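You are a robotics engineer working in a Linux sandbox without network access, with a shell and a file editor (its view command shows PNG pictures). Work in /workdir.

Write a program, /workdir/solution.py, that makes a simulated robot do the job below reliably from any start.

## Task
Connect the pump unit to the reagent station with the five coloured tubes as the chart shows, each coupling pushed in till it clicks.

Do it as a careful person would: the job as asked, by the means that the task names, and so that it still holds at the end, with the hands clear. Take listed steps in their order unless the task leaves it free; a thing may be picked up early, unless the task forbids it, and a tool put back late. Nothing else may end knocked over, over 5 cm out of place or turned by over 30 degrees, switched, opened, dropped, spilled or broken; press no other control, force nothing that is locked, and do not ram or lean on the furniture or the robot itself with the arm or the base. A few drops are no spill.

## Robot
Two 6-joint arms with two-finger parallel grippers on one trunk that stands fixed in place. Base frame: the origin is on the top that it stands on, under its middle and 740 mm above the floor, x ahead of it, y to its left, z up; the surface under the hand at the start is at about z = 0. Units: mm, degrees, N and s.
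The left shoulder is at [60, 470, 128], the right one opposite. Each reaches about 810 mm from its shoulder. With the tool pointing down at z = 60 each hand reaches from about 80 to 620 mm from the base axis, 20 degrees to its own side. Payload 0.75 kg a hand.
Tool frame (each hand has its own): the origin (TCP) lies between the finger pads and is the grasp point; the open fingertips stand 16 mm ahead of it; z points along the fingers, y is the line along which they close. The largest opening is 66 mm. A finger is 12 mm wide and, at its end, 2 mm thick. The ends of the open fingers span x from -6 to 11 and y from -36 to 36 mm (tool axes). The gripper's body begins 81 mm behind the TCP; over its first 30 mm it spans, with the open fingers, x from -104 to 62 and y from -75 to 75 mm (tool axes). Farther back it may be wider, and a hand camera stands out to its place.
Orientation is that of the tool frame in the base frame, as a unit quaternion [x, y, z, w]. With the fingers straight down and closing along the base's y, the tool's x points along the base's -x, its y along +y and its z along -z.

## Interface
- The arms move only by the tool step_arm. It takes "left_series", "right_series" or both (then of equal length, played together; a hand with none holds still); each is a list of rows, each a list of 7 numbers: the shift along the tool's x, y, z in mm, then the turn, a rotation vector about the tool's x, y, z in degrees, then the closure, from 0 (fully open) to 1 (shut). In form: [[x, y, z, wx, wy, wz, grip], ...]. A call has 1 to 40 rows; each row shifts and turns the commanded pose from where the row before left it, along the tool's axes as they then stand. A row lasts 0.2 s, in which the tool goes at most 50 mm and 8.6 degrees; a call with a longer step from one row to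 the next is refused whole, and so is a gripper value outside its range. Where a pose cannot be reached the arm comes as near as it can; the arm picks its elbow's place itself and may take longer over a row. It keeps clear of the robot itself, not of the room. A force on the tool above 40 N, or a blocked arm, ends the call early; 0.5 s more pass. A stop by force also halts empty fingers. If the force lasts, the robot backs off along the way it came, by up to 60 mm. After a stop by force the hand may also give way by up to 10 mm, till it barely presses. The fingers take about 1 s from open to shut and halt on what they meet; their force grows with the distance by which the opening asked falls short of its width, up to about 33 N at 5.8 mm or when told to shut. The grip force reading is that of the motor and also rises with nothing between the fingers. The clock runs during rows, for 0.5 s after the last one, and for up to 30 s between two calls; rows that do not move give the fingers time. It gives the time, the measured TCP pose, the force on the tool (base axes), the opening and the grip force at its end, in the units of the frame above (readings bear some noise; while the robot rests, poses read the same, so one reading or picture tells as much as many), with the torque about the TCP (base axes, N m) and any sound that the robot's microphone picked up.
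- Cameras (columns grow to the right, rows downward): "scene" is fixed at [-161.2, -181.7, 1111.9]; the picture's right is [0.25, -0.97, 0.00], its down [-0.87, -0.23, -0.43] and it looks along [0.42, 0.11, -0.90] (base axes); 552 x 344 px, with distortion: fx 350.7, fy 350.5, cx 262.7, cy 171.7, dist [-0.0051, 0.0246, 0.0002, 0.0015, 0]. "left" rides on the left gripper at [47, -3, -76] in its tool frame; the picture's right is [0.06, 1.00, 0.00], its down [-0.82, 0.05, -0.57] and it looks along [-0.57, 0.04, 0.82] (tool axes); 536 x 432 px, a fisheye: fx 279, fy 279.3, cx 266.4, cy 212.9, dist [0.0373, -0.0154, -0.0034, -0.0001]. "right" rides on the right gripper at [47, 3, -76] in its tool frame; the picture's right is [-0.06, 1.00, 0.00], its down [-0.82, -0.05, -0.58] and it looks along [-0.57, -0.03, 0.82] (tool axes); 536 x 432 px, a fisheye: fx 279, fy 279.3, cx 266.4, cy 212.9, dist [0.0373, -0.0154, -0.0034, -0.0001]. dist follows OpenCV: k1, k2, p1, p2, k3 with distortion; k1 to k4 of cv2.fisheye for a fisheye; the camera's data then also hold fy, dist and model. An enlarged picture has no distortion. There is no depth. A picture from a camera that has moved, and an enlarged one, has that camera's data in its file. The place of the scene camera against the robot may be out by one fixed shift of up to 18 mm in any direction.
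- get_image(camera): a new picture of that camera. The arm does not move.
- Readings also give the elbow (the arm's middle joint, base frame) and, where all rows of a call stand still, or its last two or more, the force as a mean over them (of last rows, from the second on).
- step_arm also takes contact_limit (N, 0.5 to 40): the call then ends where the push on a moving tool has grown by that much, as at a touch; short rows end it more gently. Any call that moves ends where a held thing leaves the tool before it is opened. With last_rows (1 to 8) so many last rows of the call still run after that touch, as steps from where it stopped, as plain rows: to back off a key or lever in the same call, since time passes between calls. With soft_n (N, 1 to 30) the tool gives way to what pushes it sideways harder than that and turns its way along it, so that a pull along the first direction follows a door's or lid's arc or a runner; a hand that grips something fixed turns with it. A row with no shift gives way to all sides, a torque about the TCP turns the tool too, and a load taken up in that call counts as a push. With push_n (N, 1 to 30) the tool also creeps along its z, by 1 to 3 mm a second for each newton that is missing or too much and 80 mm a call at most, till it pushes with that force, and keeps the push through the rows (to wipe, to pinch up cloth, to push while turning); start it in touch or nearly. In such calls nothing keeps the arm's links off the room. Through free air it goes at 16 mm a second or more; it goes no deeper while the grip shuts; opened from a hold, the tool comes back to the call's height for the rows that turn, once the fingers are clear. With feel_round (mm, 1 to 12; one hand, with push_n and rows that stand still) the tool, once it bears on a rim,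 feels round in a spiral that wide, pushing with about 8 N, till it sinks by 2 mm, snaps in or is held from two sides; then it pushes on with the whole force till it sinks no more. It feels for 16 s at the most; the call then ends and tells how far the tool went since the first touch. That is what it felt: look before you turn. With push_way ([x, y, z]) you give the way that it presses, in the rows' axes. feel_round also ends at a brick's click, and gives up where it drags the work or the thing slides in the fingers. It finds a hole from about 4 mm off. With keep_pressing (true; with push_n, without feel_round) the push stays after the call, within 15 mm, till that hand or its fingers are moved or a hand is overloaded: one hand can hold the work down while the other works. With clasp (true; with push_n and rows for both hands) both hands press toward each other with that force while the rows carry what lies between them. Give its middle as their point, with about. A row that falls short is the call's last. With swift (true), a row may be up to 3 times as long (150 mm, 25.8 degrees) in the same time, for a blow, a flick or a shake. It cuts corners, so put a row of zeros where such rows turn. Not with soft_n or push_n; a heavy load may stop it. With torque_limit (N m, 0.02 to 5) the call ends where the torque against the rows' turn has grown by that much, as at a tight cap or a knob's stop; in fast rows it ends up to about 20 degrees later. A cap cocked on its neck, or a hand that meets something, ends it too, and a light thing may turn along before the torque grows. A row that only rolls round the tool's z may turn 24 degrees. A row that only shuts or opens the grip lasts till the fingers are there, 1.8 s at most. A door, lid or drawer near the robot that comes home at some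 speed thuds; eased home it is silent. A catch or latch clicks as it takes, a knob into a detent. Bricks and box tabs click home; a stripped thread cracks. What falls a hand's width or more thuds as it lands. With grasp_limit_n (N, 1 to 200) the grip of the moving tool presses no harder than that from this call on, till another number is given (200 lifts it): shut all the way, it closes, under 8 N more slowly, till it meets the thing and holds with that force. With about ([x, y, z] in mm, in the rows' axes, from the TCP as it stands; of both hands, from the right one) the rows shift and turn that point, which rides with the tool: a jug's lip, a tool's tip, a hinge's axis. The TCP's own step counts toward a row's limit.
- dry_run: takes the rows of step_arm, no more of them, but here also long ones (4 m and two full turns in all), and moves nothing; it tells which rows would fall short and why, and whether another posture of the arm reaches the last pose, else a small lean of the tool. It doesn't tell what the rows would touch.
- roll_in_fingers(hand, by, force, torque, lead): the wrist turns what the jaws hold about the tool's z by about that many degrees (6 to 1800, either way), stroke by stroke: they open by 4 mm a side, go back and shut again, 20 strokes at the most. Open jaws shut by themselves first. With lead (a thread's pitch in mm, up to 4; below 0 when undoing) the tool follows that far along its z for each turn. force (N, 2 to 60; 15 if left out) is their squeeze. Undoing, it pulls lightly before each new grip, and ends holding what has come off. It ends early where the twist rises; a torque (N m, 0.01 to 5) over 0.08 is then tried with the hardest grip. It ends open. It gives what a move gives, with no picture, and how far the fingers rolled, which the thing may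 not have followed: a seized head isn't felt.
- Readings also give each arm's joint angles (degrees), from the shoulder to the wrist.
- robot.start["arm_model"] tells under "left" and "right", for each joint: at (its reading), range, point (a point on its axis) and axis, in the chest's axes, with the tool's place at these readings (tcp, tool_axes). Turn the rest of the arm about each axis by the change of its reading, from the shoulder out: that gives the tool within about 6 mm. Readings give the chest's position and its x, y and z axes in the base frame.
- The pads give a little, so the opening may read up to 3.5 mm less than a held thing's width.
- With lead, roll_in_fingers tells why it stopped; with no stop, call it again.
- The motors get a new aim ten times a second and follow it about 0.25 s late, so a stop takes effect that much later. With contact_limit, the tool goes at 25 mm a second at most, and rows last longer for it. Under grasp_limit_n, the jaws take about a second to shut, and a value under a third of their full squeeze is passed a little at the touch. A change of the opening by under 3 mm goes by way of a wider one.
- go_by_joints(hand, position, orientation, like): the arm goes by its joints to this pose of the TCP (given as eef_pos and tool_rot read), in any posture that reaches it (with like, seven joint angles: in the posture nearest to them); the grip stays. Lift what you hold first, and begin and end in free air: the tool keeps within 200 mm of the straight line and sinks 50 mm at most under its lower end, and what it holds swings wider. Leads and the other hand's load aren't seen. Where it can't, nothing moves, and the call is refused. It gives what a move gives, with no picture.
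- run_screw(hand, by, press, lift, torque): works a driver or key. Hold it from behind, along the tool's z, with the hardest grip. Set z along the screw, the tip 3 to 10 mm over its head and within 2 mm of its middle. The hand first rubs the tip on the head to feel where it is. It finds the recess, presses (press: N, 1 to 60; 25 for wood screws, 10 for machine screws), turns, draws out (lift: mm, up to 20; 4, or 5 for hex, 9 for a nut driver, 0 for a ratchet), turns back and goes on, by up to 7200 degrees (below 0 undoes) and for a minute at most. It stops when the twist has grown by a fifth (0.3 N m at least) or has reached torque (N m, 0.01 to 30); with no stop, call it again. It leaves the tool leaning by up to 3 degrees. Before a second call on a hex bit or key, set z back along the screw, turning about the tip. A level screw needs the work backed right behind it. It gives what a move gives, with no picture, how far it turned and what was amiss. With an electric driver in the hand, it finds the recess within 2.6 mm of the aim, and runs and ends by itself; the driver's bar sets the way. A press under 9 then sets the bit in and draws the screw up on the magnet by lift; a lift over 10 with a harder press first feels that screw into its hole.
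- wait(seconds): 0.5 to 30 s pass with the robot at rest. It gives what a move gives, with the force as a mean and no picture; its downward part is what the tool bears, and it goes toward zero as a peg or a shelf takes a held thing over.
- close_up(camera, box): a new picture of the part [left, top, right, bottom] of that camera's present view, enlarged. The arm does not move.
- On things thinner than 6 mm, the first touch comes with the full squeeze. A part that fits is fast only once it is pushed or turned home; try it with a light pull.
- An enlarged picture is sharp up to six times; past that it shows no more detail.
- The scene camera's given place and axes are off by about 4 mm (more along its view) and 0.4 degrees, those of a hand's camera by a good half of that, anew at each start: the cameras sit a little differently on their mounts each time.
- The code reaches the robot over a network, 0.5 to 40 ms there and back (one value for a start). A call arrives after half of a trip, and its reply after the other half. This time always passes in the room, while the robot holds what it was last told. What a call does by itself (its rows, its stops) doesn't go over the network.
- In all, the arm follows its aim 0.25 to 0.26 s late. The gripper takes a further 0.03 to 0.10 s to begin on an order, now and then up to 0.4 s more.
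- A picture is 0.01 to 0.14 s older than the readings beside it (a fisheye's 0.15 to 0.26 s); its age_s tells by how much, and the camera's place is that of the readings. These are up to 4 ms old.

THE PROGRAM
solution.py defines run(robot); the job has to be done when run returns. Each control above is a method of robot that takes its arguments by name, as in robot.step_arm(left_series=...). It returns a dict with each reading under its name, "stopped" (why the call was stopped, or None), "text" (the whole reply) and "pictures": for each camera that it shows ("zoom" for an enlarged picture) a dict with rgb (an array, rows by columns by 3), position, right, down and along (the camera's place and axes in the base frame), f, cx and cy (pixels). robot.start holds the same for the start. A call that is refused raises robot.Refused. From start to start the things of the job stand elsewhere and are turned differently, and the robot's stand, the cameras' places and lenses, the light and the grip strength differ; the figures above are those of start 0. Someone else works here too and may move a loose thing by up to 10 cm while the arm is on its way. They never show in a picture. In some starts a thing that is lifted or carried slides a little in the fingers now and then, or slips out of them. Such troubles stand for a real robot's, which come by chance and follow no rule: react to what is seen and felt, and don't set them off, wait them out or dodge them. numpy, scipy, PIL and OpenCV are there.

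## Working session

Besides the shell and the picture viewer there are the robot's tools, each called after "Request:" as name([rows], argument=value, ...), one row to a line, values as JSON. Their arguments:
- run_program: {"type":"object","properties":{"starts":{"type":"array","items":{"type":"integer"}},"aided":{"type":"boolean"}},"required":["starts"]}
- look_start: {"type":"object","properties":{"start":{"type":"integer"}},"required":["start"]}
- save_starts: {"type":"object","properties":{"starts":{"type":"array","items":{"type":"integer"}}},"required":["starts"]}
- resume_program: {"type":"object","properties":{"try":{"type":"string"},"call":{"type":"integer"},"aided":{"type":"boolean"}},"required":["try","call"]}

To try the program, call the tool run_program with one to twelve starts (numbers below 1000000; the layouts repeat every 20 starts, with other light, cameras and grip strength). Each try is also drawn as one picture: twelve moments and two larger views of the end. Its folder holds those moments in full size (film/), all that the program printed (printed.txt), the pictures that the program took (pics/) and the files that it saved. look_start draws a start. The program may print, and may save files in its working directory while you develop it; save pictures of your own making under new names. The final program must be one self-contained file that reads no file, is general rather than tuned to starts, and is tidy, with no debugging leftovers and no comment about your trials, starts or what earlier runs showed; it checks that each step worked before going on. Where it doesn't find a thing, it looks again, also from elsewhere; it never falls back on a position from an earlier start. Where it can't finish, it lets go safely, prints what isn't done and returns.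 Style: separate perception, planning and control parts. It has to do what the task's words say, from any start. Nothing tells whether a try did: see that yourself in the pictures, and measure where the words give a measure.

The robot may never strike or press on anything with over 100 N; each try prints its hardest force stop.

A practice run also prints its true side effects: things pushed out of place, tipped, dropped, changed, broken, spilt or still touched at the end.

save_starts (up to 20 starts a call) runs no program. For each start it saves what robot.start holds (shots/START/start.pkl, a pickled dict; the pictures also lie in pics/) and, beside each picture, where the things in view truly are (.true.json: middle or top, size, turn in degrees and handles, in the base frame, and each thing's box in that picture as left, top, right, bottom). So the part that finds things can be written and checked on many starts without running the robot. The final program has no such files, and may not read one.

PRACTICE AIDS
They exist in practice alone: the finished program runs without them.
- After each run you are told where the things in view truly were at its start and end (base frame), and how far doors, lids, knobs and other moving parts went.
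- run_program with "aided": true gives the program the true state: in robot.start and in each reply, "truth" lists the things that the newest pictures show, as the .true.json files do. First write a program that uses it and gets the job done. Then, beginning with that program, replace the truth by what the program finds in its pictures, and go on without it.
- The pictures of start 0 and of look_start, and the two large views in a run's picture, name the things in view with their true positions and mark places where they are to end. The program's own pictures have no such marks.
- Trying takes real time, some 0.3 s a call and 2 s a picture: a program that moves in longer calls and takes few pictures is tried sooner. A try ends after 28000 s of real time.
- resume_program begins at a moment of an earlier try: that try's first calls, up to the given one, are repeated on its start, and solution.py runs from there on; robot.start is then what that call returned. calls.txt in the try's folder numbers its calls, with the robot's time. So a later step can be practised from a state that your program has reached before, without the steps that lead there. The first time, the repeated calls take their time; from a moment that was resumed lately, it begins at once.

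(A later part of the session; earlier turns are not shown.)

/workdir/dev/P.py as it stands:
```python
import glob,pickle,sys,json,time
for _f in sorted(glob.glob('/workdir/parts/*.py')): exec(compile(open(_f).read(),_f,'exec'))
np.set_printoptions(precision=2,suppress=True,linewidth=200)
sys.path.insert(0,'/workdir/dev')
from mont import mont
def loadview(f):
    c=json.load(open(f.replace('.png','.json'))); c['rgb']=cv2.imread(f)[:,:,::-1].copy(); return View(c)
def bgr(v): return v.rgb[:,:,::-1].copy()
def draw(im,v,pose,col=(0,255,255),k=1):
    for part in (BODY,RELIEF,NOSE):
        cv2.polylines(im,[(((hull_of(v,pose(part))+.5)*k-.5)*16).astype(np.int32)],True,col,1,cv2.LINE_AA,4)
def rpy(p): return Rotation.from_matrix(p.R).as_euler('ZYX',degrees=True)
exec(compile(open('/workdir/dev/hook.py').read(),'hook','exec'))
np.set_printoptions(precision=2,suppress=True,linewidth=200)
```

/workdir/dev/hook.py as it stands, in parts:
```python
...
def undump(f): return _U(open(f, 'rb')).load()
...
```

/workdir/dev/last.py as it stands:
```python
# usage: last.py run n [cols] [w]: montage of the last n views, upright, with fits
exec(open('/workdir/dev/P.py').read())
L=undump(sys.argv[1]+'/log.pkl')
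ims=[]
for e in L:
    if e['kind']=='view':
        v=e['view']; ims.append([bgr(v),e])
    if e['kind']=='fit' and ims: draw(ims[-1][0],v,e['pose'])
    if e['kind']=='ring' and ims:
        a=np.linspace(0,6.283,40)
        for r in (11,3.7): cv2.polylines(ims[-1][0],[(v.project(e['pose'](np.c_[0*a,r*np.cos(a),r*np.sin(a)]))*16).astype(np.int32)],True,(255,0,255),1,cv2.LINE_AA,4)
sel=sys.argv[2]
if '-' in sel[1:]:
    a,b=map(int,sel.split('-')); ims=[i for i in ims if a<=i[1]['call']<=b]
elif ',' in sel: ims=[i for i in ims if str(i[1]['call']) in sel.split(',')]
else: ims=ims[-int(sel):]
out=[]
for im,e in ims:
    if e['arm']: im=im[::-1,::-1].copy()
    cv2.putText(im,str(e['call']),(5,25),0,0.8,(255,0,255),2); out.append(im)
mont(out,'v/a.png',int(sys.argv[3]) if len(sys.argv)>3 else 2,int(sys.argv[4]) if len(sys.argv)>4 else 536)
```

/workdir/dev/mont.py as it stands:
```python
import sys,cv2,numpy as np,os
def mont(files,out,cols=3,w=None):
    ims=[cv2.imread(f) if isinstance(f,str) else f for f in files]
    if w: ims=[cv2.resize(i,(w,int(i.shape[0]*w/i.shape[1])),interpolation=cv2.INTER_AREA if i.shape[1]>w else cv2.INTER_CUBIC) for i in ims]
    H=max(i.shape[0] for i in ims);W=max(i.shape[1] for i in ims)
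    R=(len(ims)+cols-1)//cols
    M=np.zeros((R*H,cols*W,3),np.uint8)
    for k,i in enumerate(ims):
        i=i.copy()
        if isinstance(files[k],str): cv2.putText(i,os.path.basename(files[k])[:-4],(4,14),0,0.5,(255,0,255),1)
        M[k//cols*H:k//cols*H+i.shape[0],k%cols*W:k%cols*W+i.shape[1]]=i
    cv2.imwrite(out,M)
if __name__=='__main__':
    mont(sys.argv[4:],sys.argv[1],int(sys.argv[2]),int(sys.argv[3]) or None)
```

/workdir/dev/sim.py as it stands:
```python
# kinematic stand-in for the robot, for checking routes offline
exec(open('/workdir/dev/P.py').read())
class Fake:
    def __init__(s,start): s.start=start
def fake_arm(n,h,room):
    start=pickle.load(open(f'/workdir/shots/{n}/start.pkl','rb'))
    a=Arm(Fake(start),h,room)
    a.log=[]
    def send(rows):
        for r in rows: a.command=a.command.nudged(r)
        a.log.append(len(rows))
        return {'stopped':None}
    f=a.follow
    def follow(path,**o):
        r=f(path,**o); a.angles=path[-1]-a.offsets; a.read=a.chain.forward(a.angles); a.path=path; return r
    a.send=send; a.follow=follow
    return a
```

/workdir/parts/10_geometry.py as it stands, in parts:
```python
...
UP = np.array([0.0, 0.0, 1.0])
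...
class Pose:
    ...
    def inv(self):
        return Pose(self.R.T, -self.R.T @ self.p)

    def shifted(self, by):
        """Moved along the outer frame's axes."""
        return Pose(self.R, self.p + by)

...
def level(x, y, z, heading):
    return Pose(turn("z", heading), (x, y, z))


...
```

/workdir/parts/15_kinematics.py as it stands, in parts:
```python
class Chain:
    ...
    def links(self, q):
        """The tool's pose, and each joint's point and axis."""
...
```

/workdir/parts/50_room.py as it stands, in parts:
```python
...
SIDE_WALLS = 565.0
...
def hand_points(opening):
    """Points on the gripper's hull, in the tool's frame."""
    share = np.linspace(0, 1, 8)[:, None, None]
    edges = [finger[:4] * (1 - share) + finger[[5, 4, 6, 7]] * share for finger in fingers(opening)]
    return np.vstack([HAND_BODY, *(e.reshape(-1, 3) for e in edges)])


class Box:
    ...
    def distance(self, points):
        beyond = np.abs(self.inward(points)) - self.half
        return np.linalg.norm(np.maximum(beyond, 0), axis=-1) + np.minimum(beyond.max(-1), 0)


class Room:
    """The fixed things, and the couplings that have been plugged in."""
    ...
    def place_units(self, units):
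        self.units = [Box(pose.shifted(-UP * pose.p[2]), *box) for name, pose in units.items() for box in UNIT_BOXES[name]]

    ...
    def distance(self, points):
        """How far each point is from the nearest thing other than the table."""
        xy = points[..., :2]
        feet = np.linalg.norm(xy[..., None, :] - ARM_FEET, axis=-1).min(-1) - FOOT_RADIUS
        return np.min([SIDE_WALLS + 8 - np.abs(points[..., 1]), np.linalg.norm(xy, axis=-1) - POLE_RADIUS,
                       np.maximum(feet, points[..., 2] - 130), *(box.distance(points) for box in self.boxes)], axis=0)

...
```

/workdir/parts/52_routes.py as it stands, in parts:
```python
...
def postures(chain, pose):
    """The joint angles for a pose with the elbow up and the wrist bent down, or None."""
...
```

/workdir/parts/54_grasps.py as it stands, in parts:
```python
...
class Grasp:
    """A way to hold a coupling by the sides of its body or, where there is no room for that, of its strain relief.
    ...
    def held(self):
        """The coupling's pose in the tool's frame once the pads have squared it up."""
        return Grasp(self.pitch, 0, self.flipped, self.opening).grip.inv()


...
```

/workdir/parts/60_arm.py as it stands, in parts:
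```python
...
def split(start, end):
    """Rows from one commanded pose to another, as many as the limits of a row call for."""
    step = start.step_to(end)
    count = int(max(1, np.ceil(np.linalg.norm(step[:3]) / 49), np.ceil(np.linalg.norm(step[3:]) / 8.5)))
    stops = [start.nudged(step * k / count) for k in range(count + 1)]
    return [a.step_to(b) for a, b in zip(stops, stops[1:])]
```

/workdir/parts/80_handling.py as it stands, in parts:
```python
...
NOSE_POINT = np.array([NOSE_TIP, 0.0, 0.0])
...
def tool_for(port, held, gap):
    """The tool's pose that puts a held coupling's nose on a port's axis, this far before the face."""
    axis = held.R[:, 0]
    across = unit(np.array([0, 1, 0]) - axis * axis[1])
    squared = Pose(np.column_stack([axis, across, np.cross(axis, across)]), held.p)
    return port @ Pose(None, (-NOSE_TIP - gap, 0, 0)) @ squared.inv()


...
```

Request:
run_program(starts=[0,3,5,7,9,12,13,14,15,16])

```text
start 0: the program ran to its end; ended at 656 s after 573 calls; force stops 1, the hardest at 46 N; side effects: none; picture: runs/016_start0/film.png
truly, at the start (base frame, mm): blue tube middle [233.0, -37.0, 4.0]; blue coupling middle [172.0, 240.0, 8.0], turned -78.0 degrees; blue coupling middle [272.0, -320.0, 8.0], turned -178.0 degrees; green tube middle [236.0, 158.0, 5.0]; green coupling middle [173.0, 439.0, 8.0], turned -76.0 degrees; green coupling middle [298.0, -123.0, 8.0], turned -77.0 degrees; red tube middle [280.0, 75.0, 3.0]; red coupling middle [295.0, 363.0, 8.0], turned 17.0 degrees; red coupling middle [270.0, -212.0, 8.0], turned 11.0 degrees; yellow tube middle [95.0, 64.0, 3.0]; yellow coupling middle [89.0, 352.0, 8.0], turned -63.0 degrees; yellow coupling middle [102.0, -224.0, 8.0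], turned -106.0 degrees; black tube middle [208.0, 77.0, 3.0]; black coupling middle [269.0, 358.0, 8.0], turned 51.0 degrees; black coupling middle [154.0, -205.0, 8.0], turned -77.0 degrees
truly, at the end (base frame, mm): blue tube middle [199.0, 46.0, 36.0]; blue coupling middle [297.0, 210.0, 60.0], turned -89.0 degrees; blue coupling middle [298.0, -2.0, 60.0], turned -74.0 degrees; green tube middle [194.0, 141.0, 29.0]; green coupling middle [203.0, 417.0, 8.0], turned 170.0 degrees; green coupling middle [297.0, -56.0, 60.0], turned -128.0 degrees; red tube middle [160.0, 13.0, 29.0]; red coupling middle [298.0, 103.0, 60.0], turned 113.0 degrees; red coupling middle [298.0, -110.0, 60.0], turned 158.0 degrees; yellow tube middle [194.0, 49.0, 41.0]; yellow coupling middle [297.0, 263.0, 60.0], turned -40.0 degrees; yellow coupling middle [297.0, -163.0, 60.0], turned -128.0 degrees; black tube middle [197.0, -11.0, 32.0]; black coupling middle [297.0, 155.0, 60.0], turned 79.0 degrees; black coupling middle [298.0, -218.0, 60.0], turned -91.0 degrees
Trouble with the red coupling for the pump: stopped in row 3 (left hand): the force on the tool passed its limit at 46 N (the readings are from after the stop); the commanded pose is now the measured one
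Trouble with the green coupling for the pump: the left arm does not reach [242. 316.  93.]
Trouble with the green coupling for the pump: the left arm does not reach [244. 316.  94.]
Trouble with the black coupling for the station: it has moved
Trouble with the green coupling for the pump: the left arm does not reach [244. 316.  94.]
Trouble with the green coupling for the pump: the left arm does not reach [244. 316.  94.]
Trouble with the green coupling for the pump: the left arm does not reach [244. 316.  94.]
Trouble with the green coupling for the pump: the left arm does not reach [244. 316.  94.]
open: ['the green coupling for the pump']

start 3: the program ran to its end; ended at 531 s after 467 calls; force stops 0; side effects: none; picture: runs/016_start3/film.png
truly, at the start (base frame, mm): blue tube middle [389.0, 86.0, 3.0]; blue coupling middle [364.0, 373.0, 8.0], turned -77.0 degrees; blue coupling middle [435.0, -196.0, 8.0], turned 109.0 degrees; green tube middle [277.0, 24.0, 3.0]; green coupling middle [279.0, 313.0, 8.0], turned -62.0 degrees; green coupling middle [274.0, -263.0, 8.0], turned -70.0 degrees; red tube middle [427.0, -68.0, 4.0]; red coupling middle [445.0, 217.0, 8.0], turned -147.0 degrees; red coupling middle [385.0, -352.0, 8.0], turned 36.0 degrees; yellow tube middle [233.0, -79.0, 3.0]; yellow coupling middle [231.0, 210.0, 8.0], turned -64.0 degrees; yellow coupling middle [235.0, -366.0, 8.0], turned -107.0 degrees; black tube middle [309.0, -26.0, 3.0]; black coupling middle [311.0, 262.0, 8.0], turned -62.0 degrees; black coupling middle [308.0, -314.0, 8.0], turned -70.0 degrees
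truly, at the end (base frame, mm): blue tube middle [320.0, 12.0, 27.0]; blue coupling middle [448.0, 160.0, 60.0], turned 66.0 degrees; blue coupling middle [448.0, -52.0, 60.0], turned -162.0 degrees; green tube middle [340.0, 62.0, 30.0]; green coupling middle [447.0, 268.0, 60.0], turned 107.0 degrees; green coupling middle [447.0, -106.0, 60.0], turned -81.0 degrees; red tube middle [313.0, -21.0, 28.0]; red coupling middle [448.0, 52.0, 60.0], turned -66.0 degrees; red coupling middle [447.0, -160.0, 60.0], turned -99.0 degrees; yellow tube middle [348.0, -1.0, 41.0]; yellow coupling middle [448.0, 214.0, 60.0], turned 60.0 degrees; yellow coupling middle [447.0, -214.0, 60.0], turned -112.0 degrees; black tube middle [338.0, -68.0, 25.0]; black coupling middle [448.0, 106.0, 60.0], turned 58.0 degrees; black coupling middle [448.0, -268.0, 60.0], turned -55.0 degrees
Trouble with the red coupling for the pump: the fingers missed it
Trouble with the black coupling for the station: it did not click in
open: []

start 5: the program ran to its end; ended at 652 s after 495 calls; force stops 0; side effects: none; picture: runs/016_start5/film.png
truly, at the start (base frame, mm): blue tube middle [318.0, 64.0, 3.0]; blue coupling middle [325.0, 352.0, 8.0], turned -91.0 degrees; blue coupling middle [311.0, -224.0, 8.0], turned -99.0 degrees; green tube middle [156.0, 71.0, 3.0]; green coupling middle [99.0, 352.0, 8.0], turned -83.0 degrees; green coupling middle [232.0, -205.0, 8.0], turned 4.0 degrees; red tube middle [360.0, -36.0, 4.0]; red coupling middle [337.0, 251.0, 8.0], turned 77.0 degrees; red coupling middle [400.0, -321.0, 9.0], turned -79.0 degrees; yellow tube middle [195.0, -50.0, 4.0]; yellow coupling middle [180.0, 235.0, 8.0], turned -178.0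 degrees; yellow coupling middle [176.0, -336.0, 8.0], turned 119.0 degrees; black tube middle [383.0, -144.0, 3.0]; black coupling middle [388.0, 143.0, 8.0], turned -76.0 degrees; black coupling middle [353.0, -430.0, 8.0], turned -40.0 degrees
truly, at the end (base frame, mm): blue tube middle [257.0, -5.0, 26.0]; blue coupling middle [398.0, 110.0, 60.0], turned 83.0 degrees; blue coupling middle [398.0, -102.0, 60.0], turned 170.0 degrees; green tube middle [282.0, 25.0, 36.0]; green coupling middle [398.0, 218.0, 60.0], turned -113.0 degrees; green coupling middle [398.0, -156.0, 60.0], turned 110.0 degrees; red tube middle [259.0, -88.0, 25.0]; red coupling middle [398.0, 2.0, 60.0], turned 72.0 degrees; red coupling middle [397.0, -210.0, 60.0], turned 106.0 degrees; yellow tube middle [298.0, -50.0, 43.0]; yellow coupling middle [397.0, 164.0, 60.0], turned 166.0 degrees; yellow coupling middle [398.0, -264.0, 60.0], turned 72.0 degrees; black tube middle [319.0, -156.0, 15.0]; black coupling middle [398.0, 56.0, 60.0], turned 38.0 degrees; black coupling middle [366.0, -433.0, 8.0], turned 166.0 degrees
Trouble with the black coupling for the station: it is not to be seen where it lay
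Trouble with the black coupling for the pump: it is not to be seen where it lay
Trouble with the black coupling for the pump: it is not to be seen where it lay
Trouble with the black coupling for the station: it is not to be seen where it lay
Trouble with the black coupling for the station: it is not to be seen where it lay
Trouble with the black coupling for the station: it is not to be seen where it lay
Trouble with the black coupling for the station: it is not to be seen where it lay
Trouble with the black coupling for the station: it is not to be seen where it lay
open: ['the black coupling for the station']

start 7: the program ran to its end; ended at 1176 s after 1084 calls; force stops 0; side effects: none; picture: runs/016_start7/film.png
truly, at the start (base frame, mm): blue tube middle [241.0, 41.0, 3.0]; blue coupling middle [212.0, 327.0, 8.0], turned -84.0 degrees; blue coupling middle [270.0, -246.0, 8.0], turned -92.0 degrees; green tube middle [162.0, 22.0, 3.0]; green coupling middle [161.0, 310.0, 8.0], turned -62.0 degrees; green coupling middle [162.0, -266.0, 8.0], turned -69.0 degrees; red tube middle [307.0, 17.0, 7.0]; red coupling middle [323.0, 303.0, 8.0], turned 172.0 degrees; red coupling middle [346.0, -267.0, 8.0], turned 10.0 degrees; yellow tube middle [77.0, 24.0, 3.0]; yellow coupling middle [101.0, 311.0, 8.0], turned -69.0 degrees; yellow coupling middle [53.0, -263.0, 8.0], turned -112.0 degrees; black tube middle [323.0, -59.0, 3.0]; black coupling middle [342.0, 227.0, 8.0], turned 33.0 degrees; black coupling middle [317.0, -345.0, 8.0], turned -121.0 degrees
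truly, at the end (base frame, mm): blue tube middle [216.0, -48.0, 33.0]; blue coupling middle [348.0, 110.0, 60.0], turned -29.0 degrees; blue coupling middle [322.0, -117.0, 13.0], turned 36.0 degrees; green tube middle [245.0, 19.0, 33.0]; green coupling middle [347.0, 218.0, 60.0], turned 3.0 degrees; green coupling middle [347.0, -156.0, 60.0], turned 131.0 degrees; red tube middle [211.0, -100.0, 27.0]; red coupling middle [348.0, 2.0, 60.0], turned 90.0 degrees; red coupling middle [347.0, -210.0, 60.0], turned 90.0 degrees; yellow tube middle [245.0, -47.0, 38.0]; yellow coupling middle [347.0, 163.0, 60.0], turned 49.0 degrees; yellow coupling middle [348.0, -263.0, 60.0], turned 172.0 degrees; black tube middle [235.0, -122.0, 25.0]; black coupling middle [348.0, 56.0, 60.0], turned 83.0 degrees; black coupling middle [347.0, -318.0, 60.0], turned 131.0 degrees
Trouble with the black coupling for the pump: it is not to be seen where it lay
Trouble with the black coupling for the station: it did not click in
Trouble with the black coupling for the pump: it is not to be seen where it lay
Trouble with the blue coupling for the station: it is not to be seen where it lay
Trouble with the blue coupling for the station: it has moved
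Trouble with the blue coupling for the station: it did not click in
Trouble with the black coupling for the pump: it is not to be seen where it lay
Trouble with the blue coupling for the station: it is not to be seen where it lay
Trouble with the blue coupling for the station: it did not click in
Trouble with the blue coupling for the station: it did not click in
Trouble with the yellow coupling for the station: it did not click in
Trouble with the yellow coupling for the station: it did not click in
Trouble with the black coupling for the pump: it is not to be seen where it lay
Trouble with the black coupling for the pump: it is not to be seen where it lay
open: ['the blue coupling for the station']

start 9: the program ran to its end; ended at 958 s after 816 calls; force stops 0; side effects: none; picture: runs/016_start9/film.png
truly, at the start (base frame, mm): blue tube middle [268.0, 58.0, 5.0]; blue coupling middle [296.0, 344.0, 8.0], turned -6.0 degrees; blue coupling middle [190.0, -216.0, 8.0], turned 155.0 degrees; green tube middle [218.0, -135.0, 4.0]; green coupling middle [229.0, 152.0, 8.0], turned 29.0 degrees; green coupling middle [229.0, -422.0, 8.0], turned -87.0 degrees; red tube middle [208.0, 64.0, 4.0]; red coupling middle [157.0, 347.0, 8.0], turned 134.0 degrees; red coupling middle [265.0, -218.0, 9.0], turned -75.0 degrees; yellow tube middle [70.0, -12.0, 3.0]; yellow coupling middle [114.0, 271.0, 8.0], turned 69.0 degrees; yellow coupling middle [33.0, -297.0, 8.0], turned -34.0 degrees; black tube middle [92.0, 60.0, 4.0]; black coupling middle [13.0, 336.0, 8.0], turned -47.0 degrees; black coupling middle [146.0, -222.0, 8.0], turned -56.0 degrees
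truly, at the end (base frame, mm): blue tube middle [225.0, 29.0, 22.0]; blue coupling middle [298.0, 110.0, 60.0], turned -90.0 degrees; blue coupling middle [298.0, -102.0, 60.0], turned 91.0 degrees; green tube middle [203.0, 12.0, 29.0]; green coupling middle [298.0, 218.0, 60.0], turned 23.0 degrees; green coupling middle [298.0, -156.0, 60.0], turned 95.0 degrees; red tube middle [189.0, -96.0, 20.0]; red coupling middle [298.0, 2.0, 60.0], turned 89.0 degrees; red coupling middle [145.0, -306.0, 12.0], turned -119.0 degrees; yellow tube middle [200.0, -49.0, 24.0]; yellow coupling middle [298.0, 163.0, 60.0], turned 12.0 degrees; yellow coupling middle [297.0, -264.0, 60.0], turned -133.0 degrees; black tube middle [184.0, -86.0, 18.0]; black coupling middle [298.0, 56.0, 60.0], turned -135.0 degrees; black coupling middle [253.0, -334.0, 8.0], turned -131.0 degrees
Trouble with the red coupling for the station: it did not click in
Trouble with the blue coupling for the station: stopped in row 4 (right hand): the held thing left the tool; the commanded pose is now the measured one
Trouble with the black coupling for the station: it is not to be seen where it lay
Trouble with the black coupling for the station: the right arm does not reach [ 243. -321.   96.]
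Trouble with the red coupling for the station: it is not to be seen where it lay
Trouble with the black coupling for the station: the right arm does not reach [ 245. -321.   97.]
Trouble with the red coupling for the station: it has moved
Trouble with the black coupling for the station: the right arm does not reach [ 243. -321.   96.]
Trouble with the black coupling for the station: the right arm does not reach [ 243. -321.   96.]
Trouble with the red coupling for the station: it has moved
Trouble with the black coupling for the station: the right arm does not reach [ 245. -321.   97.]
Trouble with the red coupling for the station: it has moved
Trouble with the red coupling for the station: it is not to be seen where it lay
open: ['the black coupling for the station', 'the red coupling for the station']

start 12: the program ran to its end; ended at 824 s after 739 calls; force stops 0; side effects: none; picture: runs/016_start12/film.png
truly, at the start (base frame, mm): blue tube middle [169.0, 21.0, 4.0]; blue coupling middle [177.0, 307.0, 8.0], turned 173.0 degrees; blue coupling middle [154.0, -266.0, 8.0], turned 152.0 degrees; green tube middle [179.0, -55.0, 4.0]; green coupling middle [227.0, 225.0, 9.0], turned -115.0 degrees; green coupling middle [171.0, -343.0, 8.0], turned 119.0 degrees; red tube middle [302.0, -66.0, 3.0]; red coupling middle [311.0, 221.0, 8.0], turned -37.0 degrees; red coupling middle [305.0, -354.0, 8.0], turned 3.0 degrees; yellow tube middle [68.0, 2.0, 3.0]; yellow coupling middle [91.0, 289.0, 8.0], turned -69.0 degrees; yellow coupling middle [45.0, -285.0, 8.0], turned -112.0 degrees; black tube middle [280.0, -133.0, 4.0]; black coupling middle [336.0, 149.0, 8.0], turned 0.0 degrees; black coupling middle [237.0, -418.0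, 8.0], turned 153.0 degrees
truly, at the end (base frame, mm): blue tube middle [231.0, -31.0, 31.0]; blue coupling middle [348.0, 110.0, 60.0], turned 79.0 degrees; blue coupling middle [348.0, -102.0, 60.0], turned 105.0 degrees; green tube middle [240.0, 12.0, 30.0]; green coupling middle [348.0, 218.0, 60.0], turned 59.0 degrees; green coupling middle [348.0, -156.0, 60.0], turned 129.0 degrees; red tube middle [208.0, -106.0, 23.0]; red coupling middle [348.0, 2.0, 60.0], turned 44.0 degrees; red coupling middle [347.0, -210.0, 60.0], turned 179.0 degrees; yellow tube middle [247.0, -41.0, 41.0]; yellow coupling middle [348.0, 164.0, 60.0], turned 81.0 degrees; yellow coupling middle [348.0, -263.0, 60.0], turned 0.0 degrees; black tube middle [237.0, -126.0, 32.0]; black coupling middle [348.0, 56.0, 60.0], turned 40.0 degrees; black coupling middle [348.0, -318.0, 60.0], turned -90.0 degrees
Trouble with the black coupling for the station: it did not click in
Trouble with the black coupling for the station: it did not click in
Trouble with the black coupling for the station: it did not click in
Trouble with the black coupling for the station: there is no way to grasp it
Trouble with the black coupling for the station: the fingers missed it
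open: []

start 13: the program ran to its end; ended at 445 s after 402 calls; force stops 0; side effects: none; picture: runs/016_start13/film.png
truly, at the start (base frame, mm): blue tube middle [416.0, -83.0, 3.0]; blue coupling middle [400.0, 204.0, 8.0], turned 95.0 degrees; blue coupling middle [446.0, -370.0, 8.0], turned 105.0 degrees; green tube middle [340.0, -91.0, 3.0]; green coupling middle [328.0, 197.0, 8.0], turned -11.0 degrees; green coupling middle [338.0, -378.0, 8.0], turned -32.0 degrees; red tube middle [374.0, 29.0, 3.0]; red coupling middle [359.0, 317.0, 8.0], turned 27.0 degrees; red coupling middle [386.0, -259.0, 8.0], turned 79.0 degrees; yellow tube middle [206.0, 97.0, 3.0]; yellow coupling middle [218.0, 385.0, 8.0], turned -67.0 degrees; yellow coupling middle [194.0, -191.0, 8.0], turned -109.0 degrees; black tube middle [304.0, 39.0, 3.0]; black coupling middle [288.0, 326.0, 8.0], turned -11.0 degrees; black coupling middle [310.0, -249.0, 8.0], turned 47.0 degrees
truly, at the end (base frame, mm): blue tube middle [308.0, 51.0, 23.0]; blue coupling middle [447.0, 160.0, 60.0], turned 59.0 degrees; blue coupling middle [448.0, -52.0, 60.0], turned 120.0 degrees; green tube middle [338.0, 68.0, 27.0]; green coupling middle [448.0, 268.0, 60.0], turned 93.0 degrees; green coupling middle [448.0, -106.0, 60.0], turned 135.0 degrees; red tube middle [327.0, -6.0, 38.0]; red coupling middle [448.0, 52.0, 60.0], turned 90.0 degrees; red coupling middle [448.0, -160.0, 60.0], turned 128.0 degrees; yellow tube middle [346.0, -1.0, 36.0]; yellow coupling middle [448.0, 214.0, 60.0], turned 56.0 degrees; yellow coupling middle [448.0, -214.0, 60.0], turned -96.0 degrees; black tube middle [336.0, -88.0, 30.0]; black coupling middle [448.0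, 106.0, 60.0], turned 48.0 degrees; black coupling middle [447.0, -268.0, 60.0], turned 67.0 degrees
open: []

start 14: the program ran to its end; ended at 464 s after 407 calls; force stops 0; side effects: none; picture: runs/016_start14/film.png
truly, at the start (base frame, mm): blue tube middle [268.0, 48.0, 3.0]; blue coupling middle [268.0, 336.0, 8.0], turned 92.0 degrees; blue coupling middle [251.0, -239.0, 8.0], turned 55.0 degrees; green tube middle [93.0, 69.0, 3.0]; green coupling middle [94.0, 357.0, 8.0], turned -62.0 degrees; green coupling middle [92.0, -219.0, 8.0], turned -70.0 degrees; red tube middle [307.0, -38.0, 3.0]; red coupling middle [327.0, 250.0, 8.0], turned 59.0 degrees; red coupling middle [278.0, -324.0, 8.0], turned 12.0 degrees; yellow tube middle [158.0, -154.0, 3.0]; yellow coupling middle [131.0, 133.0, 8.0], turned -59.0 degrees; yellow coupling middle [185.0, -441.0, 8.0], turned -102.0 degrees; black tube middle [209.0, 54.0, 3.0]; black coupling middle [228.0, 341.0, 8.0], turned -65.0 degrees; black coupling middle [190.0, -233.0, 8.0], turned -73.0 degrees
truly, at the end (base frame, mm): blue tube middle [212.0, -22.0, 26.0]; blue coupling middle [348.0, 110.0, 60.0], turned 62.0 degrees; blue coupling middle [347.0, -102.0, 60.0], turned 113.0 degrees; green tube middle [231.0, 28.0, 36.0]; green coupling middle [348.0, 218.0, 60.0], turned -147.0 degrees; green coupling middle [347.0, -156.0, 60.0], turned 66.0 degrees; red tube middle [212.0, -73.0, 26.0]; red coupling middle [348.0, 2.0, 60.0], turned 65.0 degrees; red coupling middle [348.0, -210.0, 60.0], turned 112.0 degrees; yellow tube middle [247.0, -50.0, 42.0]; yellow coupling middle [348.0, 164.0, 60.0], turned 59.0 degrees; yellow coupling middle [347.0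, -264.0, 60.0], turned -152.0 degrees; black tube middle [230.0, -130.0, 35.0]; black coupling middle [348.0, 56.0, 60.0], turned 39.0 degrees; black coupling middle [347.0, -318.0, 60.0], turned -79.0 degrees
open: []

start 15: the program ran to its end; ended at 478 s after 429 calls; force stops 0; side effects: none; picture: runs/016_start15/film.png
truly, at the start (base frame, mm): blue tube middle [295.0, 33.0, 3.0]; blue coupling middle [242.0, 316.0, 8.0], turned -83.0 degrees; blue coupling middle [351.0, -249.0, 8.0], turned -22.0 degrees; green tube middle [300.0, -166.0, 4.0]; green coupling middle [346.0, 114.0, 8.0], turned 90.0 degrees; green coupling middle [279.0, -444.0, 8.0], turned -156.0 degrees; red tube middle [404.0, -18.0, 4.0]; red coupling middle [385.0, 269.0, 8.0], turned 11.0 degrees; red coupling middle [418.0, -306.0, 8.0], turned -109.0 degrees; yellow tube middle [224.0, -122.0, 3.0]; yellow coupling middle [211.0, 166.0, 8.0], turned -62.0 degrees; yellow coupling middle [237.0, -410.0, 8.0], turned -102.0 degrees; black tube middle [414.0, -128.0, 3.0]; black coupling middle [446.0, 156.0, 8.0], turned -54.0 degrees; black coupling middle [363.0, -411.0, 8.0], turned -124.0 degrees
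truly, at the end (base frame, mm): blue tube middle [307.0, 0.0, 27.0]; blue coupling middle [448.0, 110.0, 60.0], turned 66.0 degrees; blue coupling middle [448.0, -102.0, 60.0], turned 117.0 degrees; green tube middle [336.0, 19.0, 27.0]; green coupling middle [447.0, 218.0, 60.0], turned 58.0 degrees; green coupling middle [448.0, -156.0, 60.0], turned 111.0 degrees; red tube middle [326.0, -57.0, 30.0]; red coupling middle [448.0, 2.0, 60.0], turned 90.0 degrees; red coupling middle [448.0, -210.0, 60.0], turned 115.0 degrees; yellow tube middle [347.0, -49.0, 43.0]; yellow coupling middle [448.0, 164.0, 60.0], turned 129.0 degrees; yellow coupling middle [448.0, -264.0, 60.0], turned 106.0 degrees; black tube middle [338.0, -138.0, 25.0]; black coupling middle [448.0, 56.0, 60.0], turned 51.0 degrees; black coupling middle [448.0, -318.0, 60.0], turned 106.0 degrees
Trouble with the blue coupling for the station: it has moved
open: []

start 16: the program ran to its end; ended at 506 s after 411 calls; force stops 0; side effects: none; picture: runs/016_start16/film.png
truly, at the start (base frame, mm): blue tube middle [267.0, 27.0, 3.0]; blue coupling middle [277.0, 315.0, 8.0], turned -91.0 degrees; blue coupling middle [257.0, -261.0, 8.0], turned -99.0 degrees; green tube middle [220.0, 32.0, 4.0]; green coupling middle [241.0, 315.0, 8.0], turned -130.0 degrees; green coupling middle [172.0, -250.0, 8.0], turned -43.0 degrees; red tube middle [325.0, -130.0, 4.0]; red coupling middle [304.0, 156.0, 8.0], turned 167.0 degrees; red coupling middle [377.0, -406.0, 9.0], turned 50.0 degrees; yellow tube middle [143.0, -54.0, 3.0]; yellow coupling middle [152.0, 234.0, 8.0], turned -66.0 degrees; yellow coupling middle [133.0, -342.0, 8.0], turned -109.0 degrees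; black tube middle [203.0, -106.0, 3.0]; black coupling middle [192.0, 180.0, 8.0], turned 103.0 degrees; black coupling middle [187.0, -393.0, 8.0], turned -99.0 degrees
truly, at the end (base frame, mm): blue tube middle [220.0, -39.0, 31.0]; blue coupling middle [348.0, 110.0, 60.0], turned -5.0 degrees; blue coupling middle [348.0, -102.0, 60.0], turned 103.0 degrees; green tube middle [239.0, 18.0, 26.0]; green coupling middle [348.0, 218.0, 60.0], turned 44.0 degrees; green coupling middle [348.0, -156.0, 60.0], turned 86.0 degrees; red tube middle [216.0, -68.0, 26.0]; red coupling middle [348.0, 2.0, 60.0], turned 62.0 degrees; red coupling middle [348.0, -210.0, 60.0], turned 161.0 degrees; yellow tube middle [248.0, -51.0, 43.0]; yellow coupling middle [347.0, 164.0, 60.0], turned 85.0 degrees; yellow coupling middle [348.0, -264.0, 60.0], turned -115.0 degrees; black tube middle [237.0, -116.0, 27.0]; black coupling middle [348.0, 56.0, 60.0], turned 76.0 degrees; black coupling middle [347.0, -318.0, 60.0], turned 62.0 degrees
Trouble with the black coupling for the pump: the left arm does not reach [192. 181.  40.]
open: []
```

```bash
cd /workdir; cat > dev/story.py <<'E'
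# usage: story.py run [from-to] [v]: one line per pick / push
exec(open('/workdir/dev/P.py').read())
np.set_printoptions(precision=1,suppress=True,linewidth=200)
L=undump(sys.argv[1]+'/log.pkl'); verbose='v' in sys.argv
lo,hi=map(int,sys.argv[2].split('-')) if len(sys.argv)>2 and '-' in sys.argv[2] else (0,99999)
push=None; call=0; line=''
def f(a): return ' '.join('%.0f'%x for x in a)
for e in L:
    k=e['kind']; call=e.get('call',call)
    if k=='send': last=e
    if not lo<=call<=hi: continue
    if k=='pick': line+=f"\n#{e['call']} {e['arm'][0]} {e['colour']} [{f(e['pose'].p[:2])} {e['pose'].heading:.0f}]"
    if k=='picked': line+=f" -> [{f(e['pose'].p)} / {f(rpy(e['pose']))}] {e['grasp']} {'D' if e['direct'] else 'shift'} w{e['width']}"
    if k in('nofit','noring'): line+=f' {k}@{call}'
    if k=='push': push=e; line+=f" | " + (f"\n     held {e['held'].p} {rpy(e['held'])}" if verbose else '')
    if k=='send':
        if push: 
            n=(push['port'].inv()@e['pose']@push['held'])(NOSE_POINT)
            if verbose: line+=f" {n}"
            if 'snap' in e['text']: line+=f'*{n[0]:.1f}'
        if e['stopped'] or (e['text'] and 'snap' not in e['text']): line+=f" !{e['call']} {e['text'][:70]}"
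    if k=='pushed': line+=' ok' if e['ok'] else f' miss{n[0]:.1f}'; push=None
print(line)
E
for s in 0 5 9; do echo == $s; python3 dev/story.py runs/016_start$s | cut -c1-220; done
```

```text
== 0

#39 r green [295 -126 -78] -> [295 -125 9 / -77 0 -2] (15, 20, 0, 15) shift w7.8
#50 r green [216 -130 -58] -> [215 -134 9 / -58 0 0] (38, 0, 0, 34) D w14.3 | *12.6 ok
#83 l red [295 361 87] !88 stops so far: 1, the hardest at 46 N | stopped in row 3 (left hand): t !90 stops so far: 1, the hardest at 46 N !91 stops so far: 1, the hardest at 46 N !92 stops so far: 1, the hardest at 46 N
#98 r red [266 -215 -90] !99 stops so far: 1, the hardest at 46 N !101 stops so far: 1, the hardest at 46 N !103 stops so far: 1, the hardest at 46 N !104 stops so far: 1, the hardest at 46 N !105 stops so far: 1, the ha
#110 r red [214 -215 -70] !111 stops so far: 1, the hardest at 46 N nofit@112 !114 stops so far: 1, the hardest at 46 N !116 stops so far: 1, the hardest at 46 N !118 stops so far: 1, the hardest at 46 N !119 stops so fa
#142 l black [260 357 83] !143 stops so far: 1, the hardest at 46 N !145 stops so far: 1, the hardest at 46 N !147 stops so far: 1, the hardest at 46 N !149 stops so far: 1, the hardest at 46 N !150 stops so far: 1, the 
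#158 l black [217 339 64] !159 stops so far: 1, the hardest at 46 N nofit@160 !162 stops so far: 1, the hardest at 46 N !164 stops so far: 1, the hardest at 46 N !166 stops so far: 1, the hardest at 46 N !167 stops so fa
#193 l red [296 333 66] !194 stops so far: 1, the hardest at 46 N !196 stops so far: 1, the hardest at 46 N !198 stops so far: 1, the hardest at 46 N !199 stops so far: 1, the hardest at 46 N !200 stops so far: 1, the ha
#207 l red [215 341 66] !208 stops so far: 1, the hardest at 46 N !210 stops so far: 1, the hardest at 46 N !212 stops so far: 1, the hardest at 46 N !213 stops so far: 1, the hardest at 46 N !214 stops so far: 1, the ha
#240 r blue [267 -328 -79] !241 stops so far: 1, the hardest at 46 N !243 stops so far: 1, the hardest at 46 N !245 stops so far: 1, the hardest at 46 N !246 stops so far: 1, the hardest at 46 N !247 stops so far: 1, the
#252 r blue [247 -324 -59] !253 stops so far: 1, the hardest at 46 N nofit@254 !256 stops so far: 1, the hardest at 46 N !258 stops so far: 1, the hardest at 46 N !260 stops so far: 1, the hardest at 46 N !261 stops so f
#315 l green [181 397 77] !316 stops so far: 1, the hardest at 46 N !318 stops so far: 1, the hardest at 46 N !320 stops so far: 1, the hardest at 46 N !321 stops so far: 1, the hardest at 46 N !322 stops so far: 1, the 
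#334 l green [195 393 64] !335 stops so far: 1, the hardest at 46 N !337 stops so far: 1, the hardest at 46 N !339 stops so far: 1, the hardest at 46 N !340 stops so far: 1, the hardest at 46 N !341 stops so far: 1, the 
#354 r black [129 -233 -111] !355 stops so far: 1, the hardest at 46 N !357 stops so far: 1, the hardest at 46 N !360 stops so far: 1, the hardest at 46 N !361 stops so far: 1, the hardest at 46 N !362 stops so far: 1, t
#368 l green [202 394 65] !369 stops so far: 1, the hardest at 46 N !371 stops so far: 1, the hardest at 46 N !373 stops so far: 1, the hardest at 46 N !374 stops so far: 1, the hardest at 46 N !375 stops so far: 1, the 
#387 r yellow [96 -224 -82] !388 stops so far: 1, the hardest at 46 N !390 stops so far: 1, the hardest at 46 N !392 stops so far: 1, the hardest at 46 N !393 stops so far: 1, the hardest at 46 N !394 stops so far: 1, th
#417 r black [129 -233 -111] !418 stops so far: 1, the hardest at 46 N !420 stops so far: 1, the hardest at 46 N !422 stops so far: 1, the hardest at 46 N !423 stops so far: 1, the hardest at 46 N !424 stops so far: 1, t
#450 l green [215 387 60] !451 stops so far: 1, the hardest at 46 N !453 stops so far: 1, the hardest at 46 N !455 stops so far: 1, the hardest at 46 N !456 stops so far: 1, the hardest at 46 N !457 stops so far: 1, the 
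#469 l yellow [82 291 89] !470 stops so far: 1, the hardest at 46 N !472 stops so far: 1, the hardest at 46 N !474 stops so far: 1, the hardest at 46 N !475 stops so far: 1, the hardest at 46 N !476 stops so far: 1, the 
#498 l blue [128 239 108] !499 stops so far: 1, the hardest at 46 N !501 stops so far: 1, the hardest at 46 N !503 stops so far: 1, the hardest at 46 N !504 stops so far: 1, the hardest at 46 N !505 stops so far: 1, the 
#531 l green [231 413 79] !532 stops so far: 1, the hardest at 46 N !534 stops so far: 1, the hardest at 46 N !536 stops so far: 1, the hardest at 46 N !537 stops so far: 1, the hardest at 46 N !538 stops so far: 1, the 
#550 l green [231 414 80] !551 stops so far: 1, the hardest at 46 N !553 stops so far: 1, the hardest at 46 N !555 stops so far: 1, the hardest at 46 N !556 stops so far: 1, the hardest at 46 N !557 stops so far: 1, the 
== 5

#39 r red [401 -319 -80] -> [400 -317 9 / -79 2 1] (30, 30, 1, 15) shift w6.8
#53 r red [314 -324 -79] -> [310 -328 6 / -82 -1 0] (38, 0, 0, 34) D w14.7 | *12.7 ok
#81 r black [534 -364 177] nofit@83
#94 l black [387 144 91] nofit@98
#109 l black [387 144 91] nofit@113
#124 l red [340 253 94] -> [334 254 6 / 93 -2 -1] (-15, 0, 0, 34) shift w15.0
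#135 l red [296 252 73] -> [300 254 8 / 72 -1 -0] (38, 0, 0, 34) D w14.7 |  miss1.7 |  miss0.3 | *12.9 ok
#188 r black [542 -363 178] nofit@190
#201 r blue [311 -222 -91] -> [311 -223 7 / -91 -1 0] (38, 0, 0, 34) D w14.8 | *13.0 ok
#231 l black [387 144 91] -> [384 144 10 / 94 -6 -12] (0, -38, 1, 24) shift w14.9
#242 l black [313 137 74] -> [317 139 8 / 77 -1 -1] (38, 0, 0, 34) D w14.9 | *13.4 ok
#276 r black [533 -364 177] nofit@278
#289 l blue [324 341 73] -> [320 340 7 / 72 -0 0] (38, 0, 0, 34) D w14.9 | *12.9 ok
#318 r black [542 -363 179] nofit@320
#331 r black [536 -364 178] nofit@333
#344 r green [214 -209 -67] -> [214 -211 7 / -67 -1 -1] (38, 0, 0, 34) D w14.8 | *13.4 ok
#373 r black [543 -363 179] nofit@375
#386 l yellow [177 235 88] -> [176 233 9 / 87 2 0] (38, 0, 0, 34) D w14.7 |  miss-0.2 | *11.3 ok
#424 r yellow [168 -287 -87] -> [168 -285 9 / -87 1 -0] (38, 0, 0, 34) D w14.6 |  miss-3.8 | *12.7 ok
#462 l green [104 285 102] -> [103 287 7 / 102 0 -2] (38, 20, 0, 24) D w15.0 | *13.9 ok
== 9

#39 r red [264 -220 -76] -> [263 -220 10 / -75 2 2] (15, 10, 0, 34) shift w15.0
#51 r red [215 -164 -55] nofit@53 -> [216 -177 17 / 105 7 -2] (30, -10, 0, 24) D w14.9 |  miss-0.1 |  miss-1.3 |  miss0.1 noring@97
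#102 r red [228 -275 -1] nofit@104 -> [233 -279 13 / 179 3 -32] (0, 0, 0, 34) shift w15.0
#128 l green [235 172 77] -> [234 173 9 / 76 3 -0] (38, -10, 0, 34) D w14.7 | *13.8 ok
#157 l blue [293 343 85] -> [292 343 8 / 84 -0 -0] (30, -10, 0, 34) D w15.1 | *14.1 ok
#185 r green [223 -281 -84] -> [224 -282 9 / -83 -1 1] (38, 0, 0, 34) D w15.0 | *12.4 ok
#215 l red [200 252 101] -> [200 252 8 / 100 -0 -0] (15, 0, 0, 34) shift w14.6
#226 l red [200 251 55] nofit@228 -> [208 269 7 / 79 -0 -1] (38, 0, 0, 34) D w14.7 | *14.1 ok
#259 r blue [161 -197 -104] -> [161 -199 10 / -104 -0 2] (38, 0, 1, 34) shift w14.8
#271 r blue [181 -198 -60] nofit@273 -> [179 -200 10 / -89 -1 -13] (38, 0, 0, 34) D w14.6 |  miss-0.7 noring@297
#302 r blue [210 -105 1] nofit@304 !313 stopped in row 4 (right hand): the held thing left the tool; the comma
#323 r blue [198 -205 -117] -> [196 -207 9 / -116 -1 3] (15, 0, 1, 34) shift w15.0
#335 r blue [197 -186 -26] nofit@337 -> [195 -231 8 / -109 0 2] (30, -10, 0, 34) D w15.0 | *13.2 ok
#370 r black [137 -225 -88] nofit@374
#385 l yellow [110 270 83] -> [110 269 9 / 82 1 -1] (38, 10, 0, 34) D w15.0 | *12.4 ok
#414 r black [137 -223 -88] -> [138 -227 6 / -87 -1 1] (38, -10, 0, 34) D w14.8
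#434 r red [126 -273 167] nofit@436 -> [128 -271 10 / -12 -6 28] (38, 0, 0, 34) shift w19.7
#448 r red [123 -289 -12] -> [125 -291 10 / -12 -6 30] (38, 0, 0, 34) shift w20.3
#460 r red [118 -289 -12] nofit@462
#473 r black [145 -230 -84] -> [147 -233 7 / -84 -1 1] (30, 0, 0, 34) D w15.1
#493 r red [140 -304 -176] -> [138 -305 10 / -175 7 -23] (38, 0, 0, 34) shift w15.2
#504 r red [132 -304 165] nofit@506 nofit@509
#522 r yellow [29 -284 -98] -> [33 -282 7 / -97 1 1] (38, -20, 0, 24) D w15.2 |  miss-1.3 |  miss-1.1 |  miss-1.2 |  miss-2.4 |  miss-2.0 | *9.9 ok
#600 r black [148 -238 -107] -> [148 -241 7 / -106 -0 1] (38, -20, 0, 24) shift w20.9
#614 r black [185 -246 -62] nofit@616 -> [191 -250 10 / -84 1 -18] (38, 0, 0, 34) D w15.1
#634 r black [205 -254 -76] -> [202 -258 8 / -80 2 1] (38, 0, 0, 34) D w15.1
#654 r red [161 -324 177] -> [158 -324 10 / 178 6 -27] (30, 0, 0, 34) shift w20.3
#665 r red [153 -303 158] nofit@667 -> [154 -309 11 / 161 5 -30] (38, 0, 0, 34) shift w20.7
#680 r red [150 -307 161] nofit@682
#695 l black [28 283 115] -> [27 284 7 / 114 -0 -1] (30, 30, 0, 24) D w15.0 |  miss1.5 | *15.1 ok
#738 r black [237 -334 -84] -> [238 -335 8 / -84 -2 1] (30, 10, 0, 34) D w15.1
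#758 r red [154 -311 158] -> [150 -311 10 / 158 5 -32] (38, 0, 0, 34) shift w20.8
#769 r red [147 -308 158] nofit@771
#784 r red [150 -311 159] -> [146 -312 10 / 159 6 -30] (38, 0, 0, 34) shift w20.7
#795 r red [142 -310 159] nofit@797 nofit@800 nofit@803
```

```bash
cd /workdir; sed -i "s/if e\['stopped'\] or (e\['text'\] and 'snap' not in e\['text'\]): line+=f\" !{e\['call'\]} {e\['text'\]\[:70\]}\"/t=' '.join(x for x in e['text'].split(' | ') if 'stops so far' not in x and 'snap' not in x)\n        if t: line+=f\" !{e['call']} {t[:80]}\"/" dev/story.py
cat > dev/t11.py <<'E'
exec(open('/workdir/dev/sim.py').read())
np.set_printoptions(precision=0,suppress=True,linewidth=200)
room=Room(); room.place_units({'pump':level(310,210,60,0),'station':level(310,-110,60,0)}); a=fake_arm(0,'left',room)
for y in (264,318):
 for pitch in (30,38):
  for gap,up in ((30,20),(30,0),(12,0),(-14,0)):
    port=level(310,y,60,0); held=Grasp(pitch,0,False,34).held(); pose=tool_for(port,held,gap).shifted(UP*up)
    q=postures(a.chain,pose); tool,joints,axes=a.chain.links(q)
    shoulder, elbow, wrist = joints[1], joints[2], joints[4]
    share = np.linspace(0, 1, 7)[:, None]
    middles = np.vstack([elbow + share * (wrist - elbow), wrist + share * 0.4 * (tool.p - wrist)])
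    sideways = 45 * abs(axes[1, 1]) + 22 * abs(axes[1, 0])
    print(y,pitch,gap,q,'elbow',elbow,'wrist',wrist,'hand %.0f mid %.0f upper %.0f'%(room.distance(tool(hand_points(15))).min(),room.distance(middles).min() - 38,SIDE_WALLS + 8 - max(abs(elbow[1]), abs(shoulder[1])) - sideways))
E
python3 dev/t11.py; python3 dev/story.py runs/016_start0 80-95 | cut -c1-400;  python3 dev/last.py runs/016_start0 83-92 3 420
```

```text
264 30 30 [ 67. -16. 140. -37.  50.  89.] elbow [ 50. 495. 433.] wrist [147. 264. 267.] hand 44 mid 40 upper 41
264 30 30 [ 67. -13. 142. -39.  46.  94.] elbow [ 55. 481. 434.] wrist [147. 264. 247.] hand 45 mid 54 upper 55
264 30 12 [ 63. -12. 140. -40.  44.  90.] elbow [ 58. 473. 434.] wrist [165. 264. 247.] hand 30 mid 62 upper 60
264 30 -14 [ 58. -10. 138. -39.  42.  85.] elbow [ 65. 462. 434.] wrist [191. 264. 247.] hand 6 mid 42 upper 60
264 38 30 [ 73. -16. 143. -49.  52. 104.] elbow [ 53. 493. 433.] wrist [122. 264. 251.] hand 45 mid 42 upper 46
264 38 30 [ 73. -12. 145. -52.  48. 109.] elbow [ 58. 476. 434.] wrist [122. 264. 231.] hand 50 mid 59 upper 63
264 38 12 [ 69. -11. 144. -53.  46. 107.] elbow [ 60. 470. 434.] wrist [140. 264. 231.] hand 33 mid 65 upper 66
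264 38 -14 [ 63.  -9. 142. -54.  42. 103.] elbow [ 65. 461. 434.] wrist [166. 264. 231.] hand 9 mid 53 upper 63
318 30 30 [ 60. -27. 148. -35.  49.  82.] elbow [ 19. 541. 423.] wrist [147. 318. 267.] hand 44 mid -6 upper -9
318 30 30 [ 60. -24. 150. -38.  44.  86.] elbow [ 27. 527. 427.] wrist [147. 318. 247.] hand 40 mid 8 upper 5
318 30 12 [ 55. -21. 149. -38.  41.  82.] elbow [ 29. 514. 429.] wrist [165. 318. 247.] hand 30 mid 21 upper 15
318 30 -14 [ 49. -18. 146. -38.  38.  77.] elbow [ 36. 497. 432.] wrist [191. 318. 247.] hand 6 mid 38 upper 30
318 38 30 [ 68. -27. 152. -48.  50.  98.] elbow [ 29. 546. 423.] wrist [122. 318. 251.] hand 35 mid -11 upper -10
318 38 30 [ 68. -23. 154. -52.  46. 104.] elbow [ 36. 528. 427.] wrist [122. 318. 231.] hand 29 mid 7 upper 7
318 38 12 [ 62. -21. 153. -53.  43. 101.] elbow [ 35. 518. 429.] wrist [140. 318. 231.] hand 33 mid 17 upper 15
318 38 -14 [ 55. -18. 150. -55.  38.  97.] elbow [ 38. 501. 431.] wrist [166. 318. 231.] hand 9 mid 34 upper 28

#83 l red [295 361 87] !88 stopped in row 3 (left hand): the force on the tool passed its limit at 46 N (th
```

View /workdir/v/a.png

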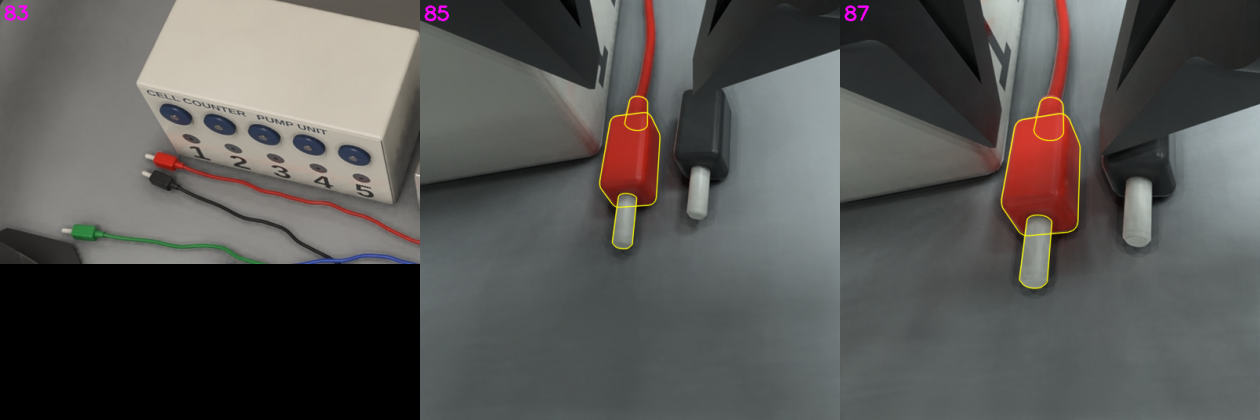

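```bash
cd /workdir; python3 dev/last.py runs/016_start9 41,43,53,54,56,58,62,104,105,436,437,439,450,452,462,463 4 320
```

```text
(no output)
```

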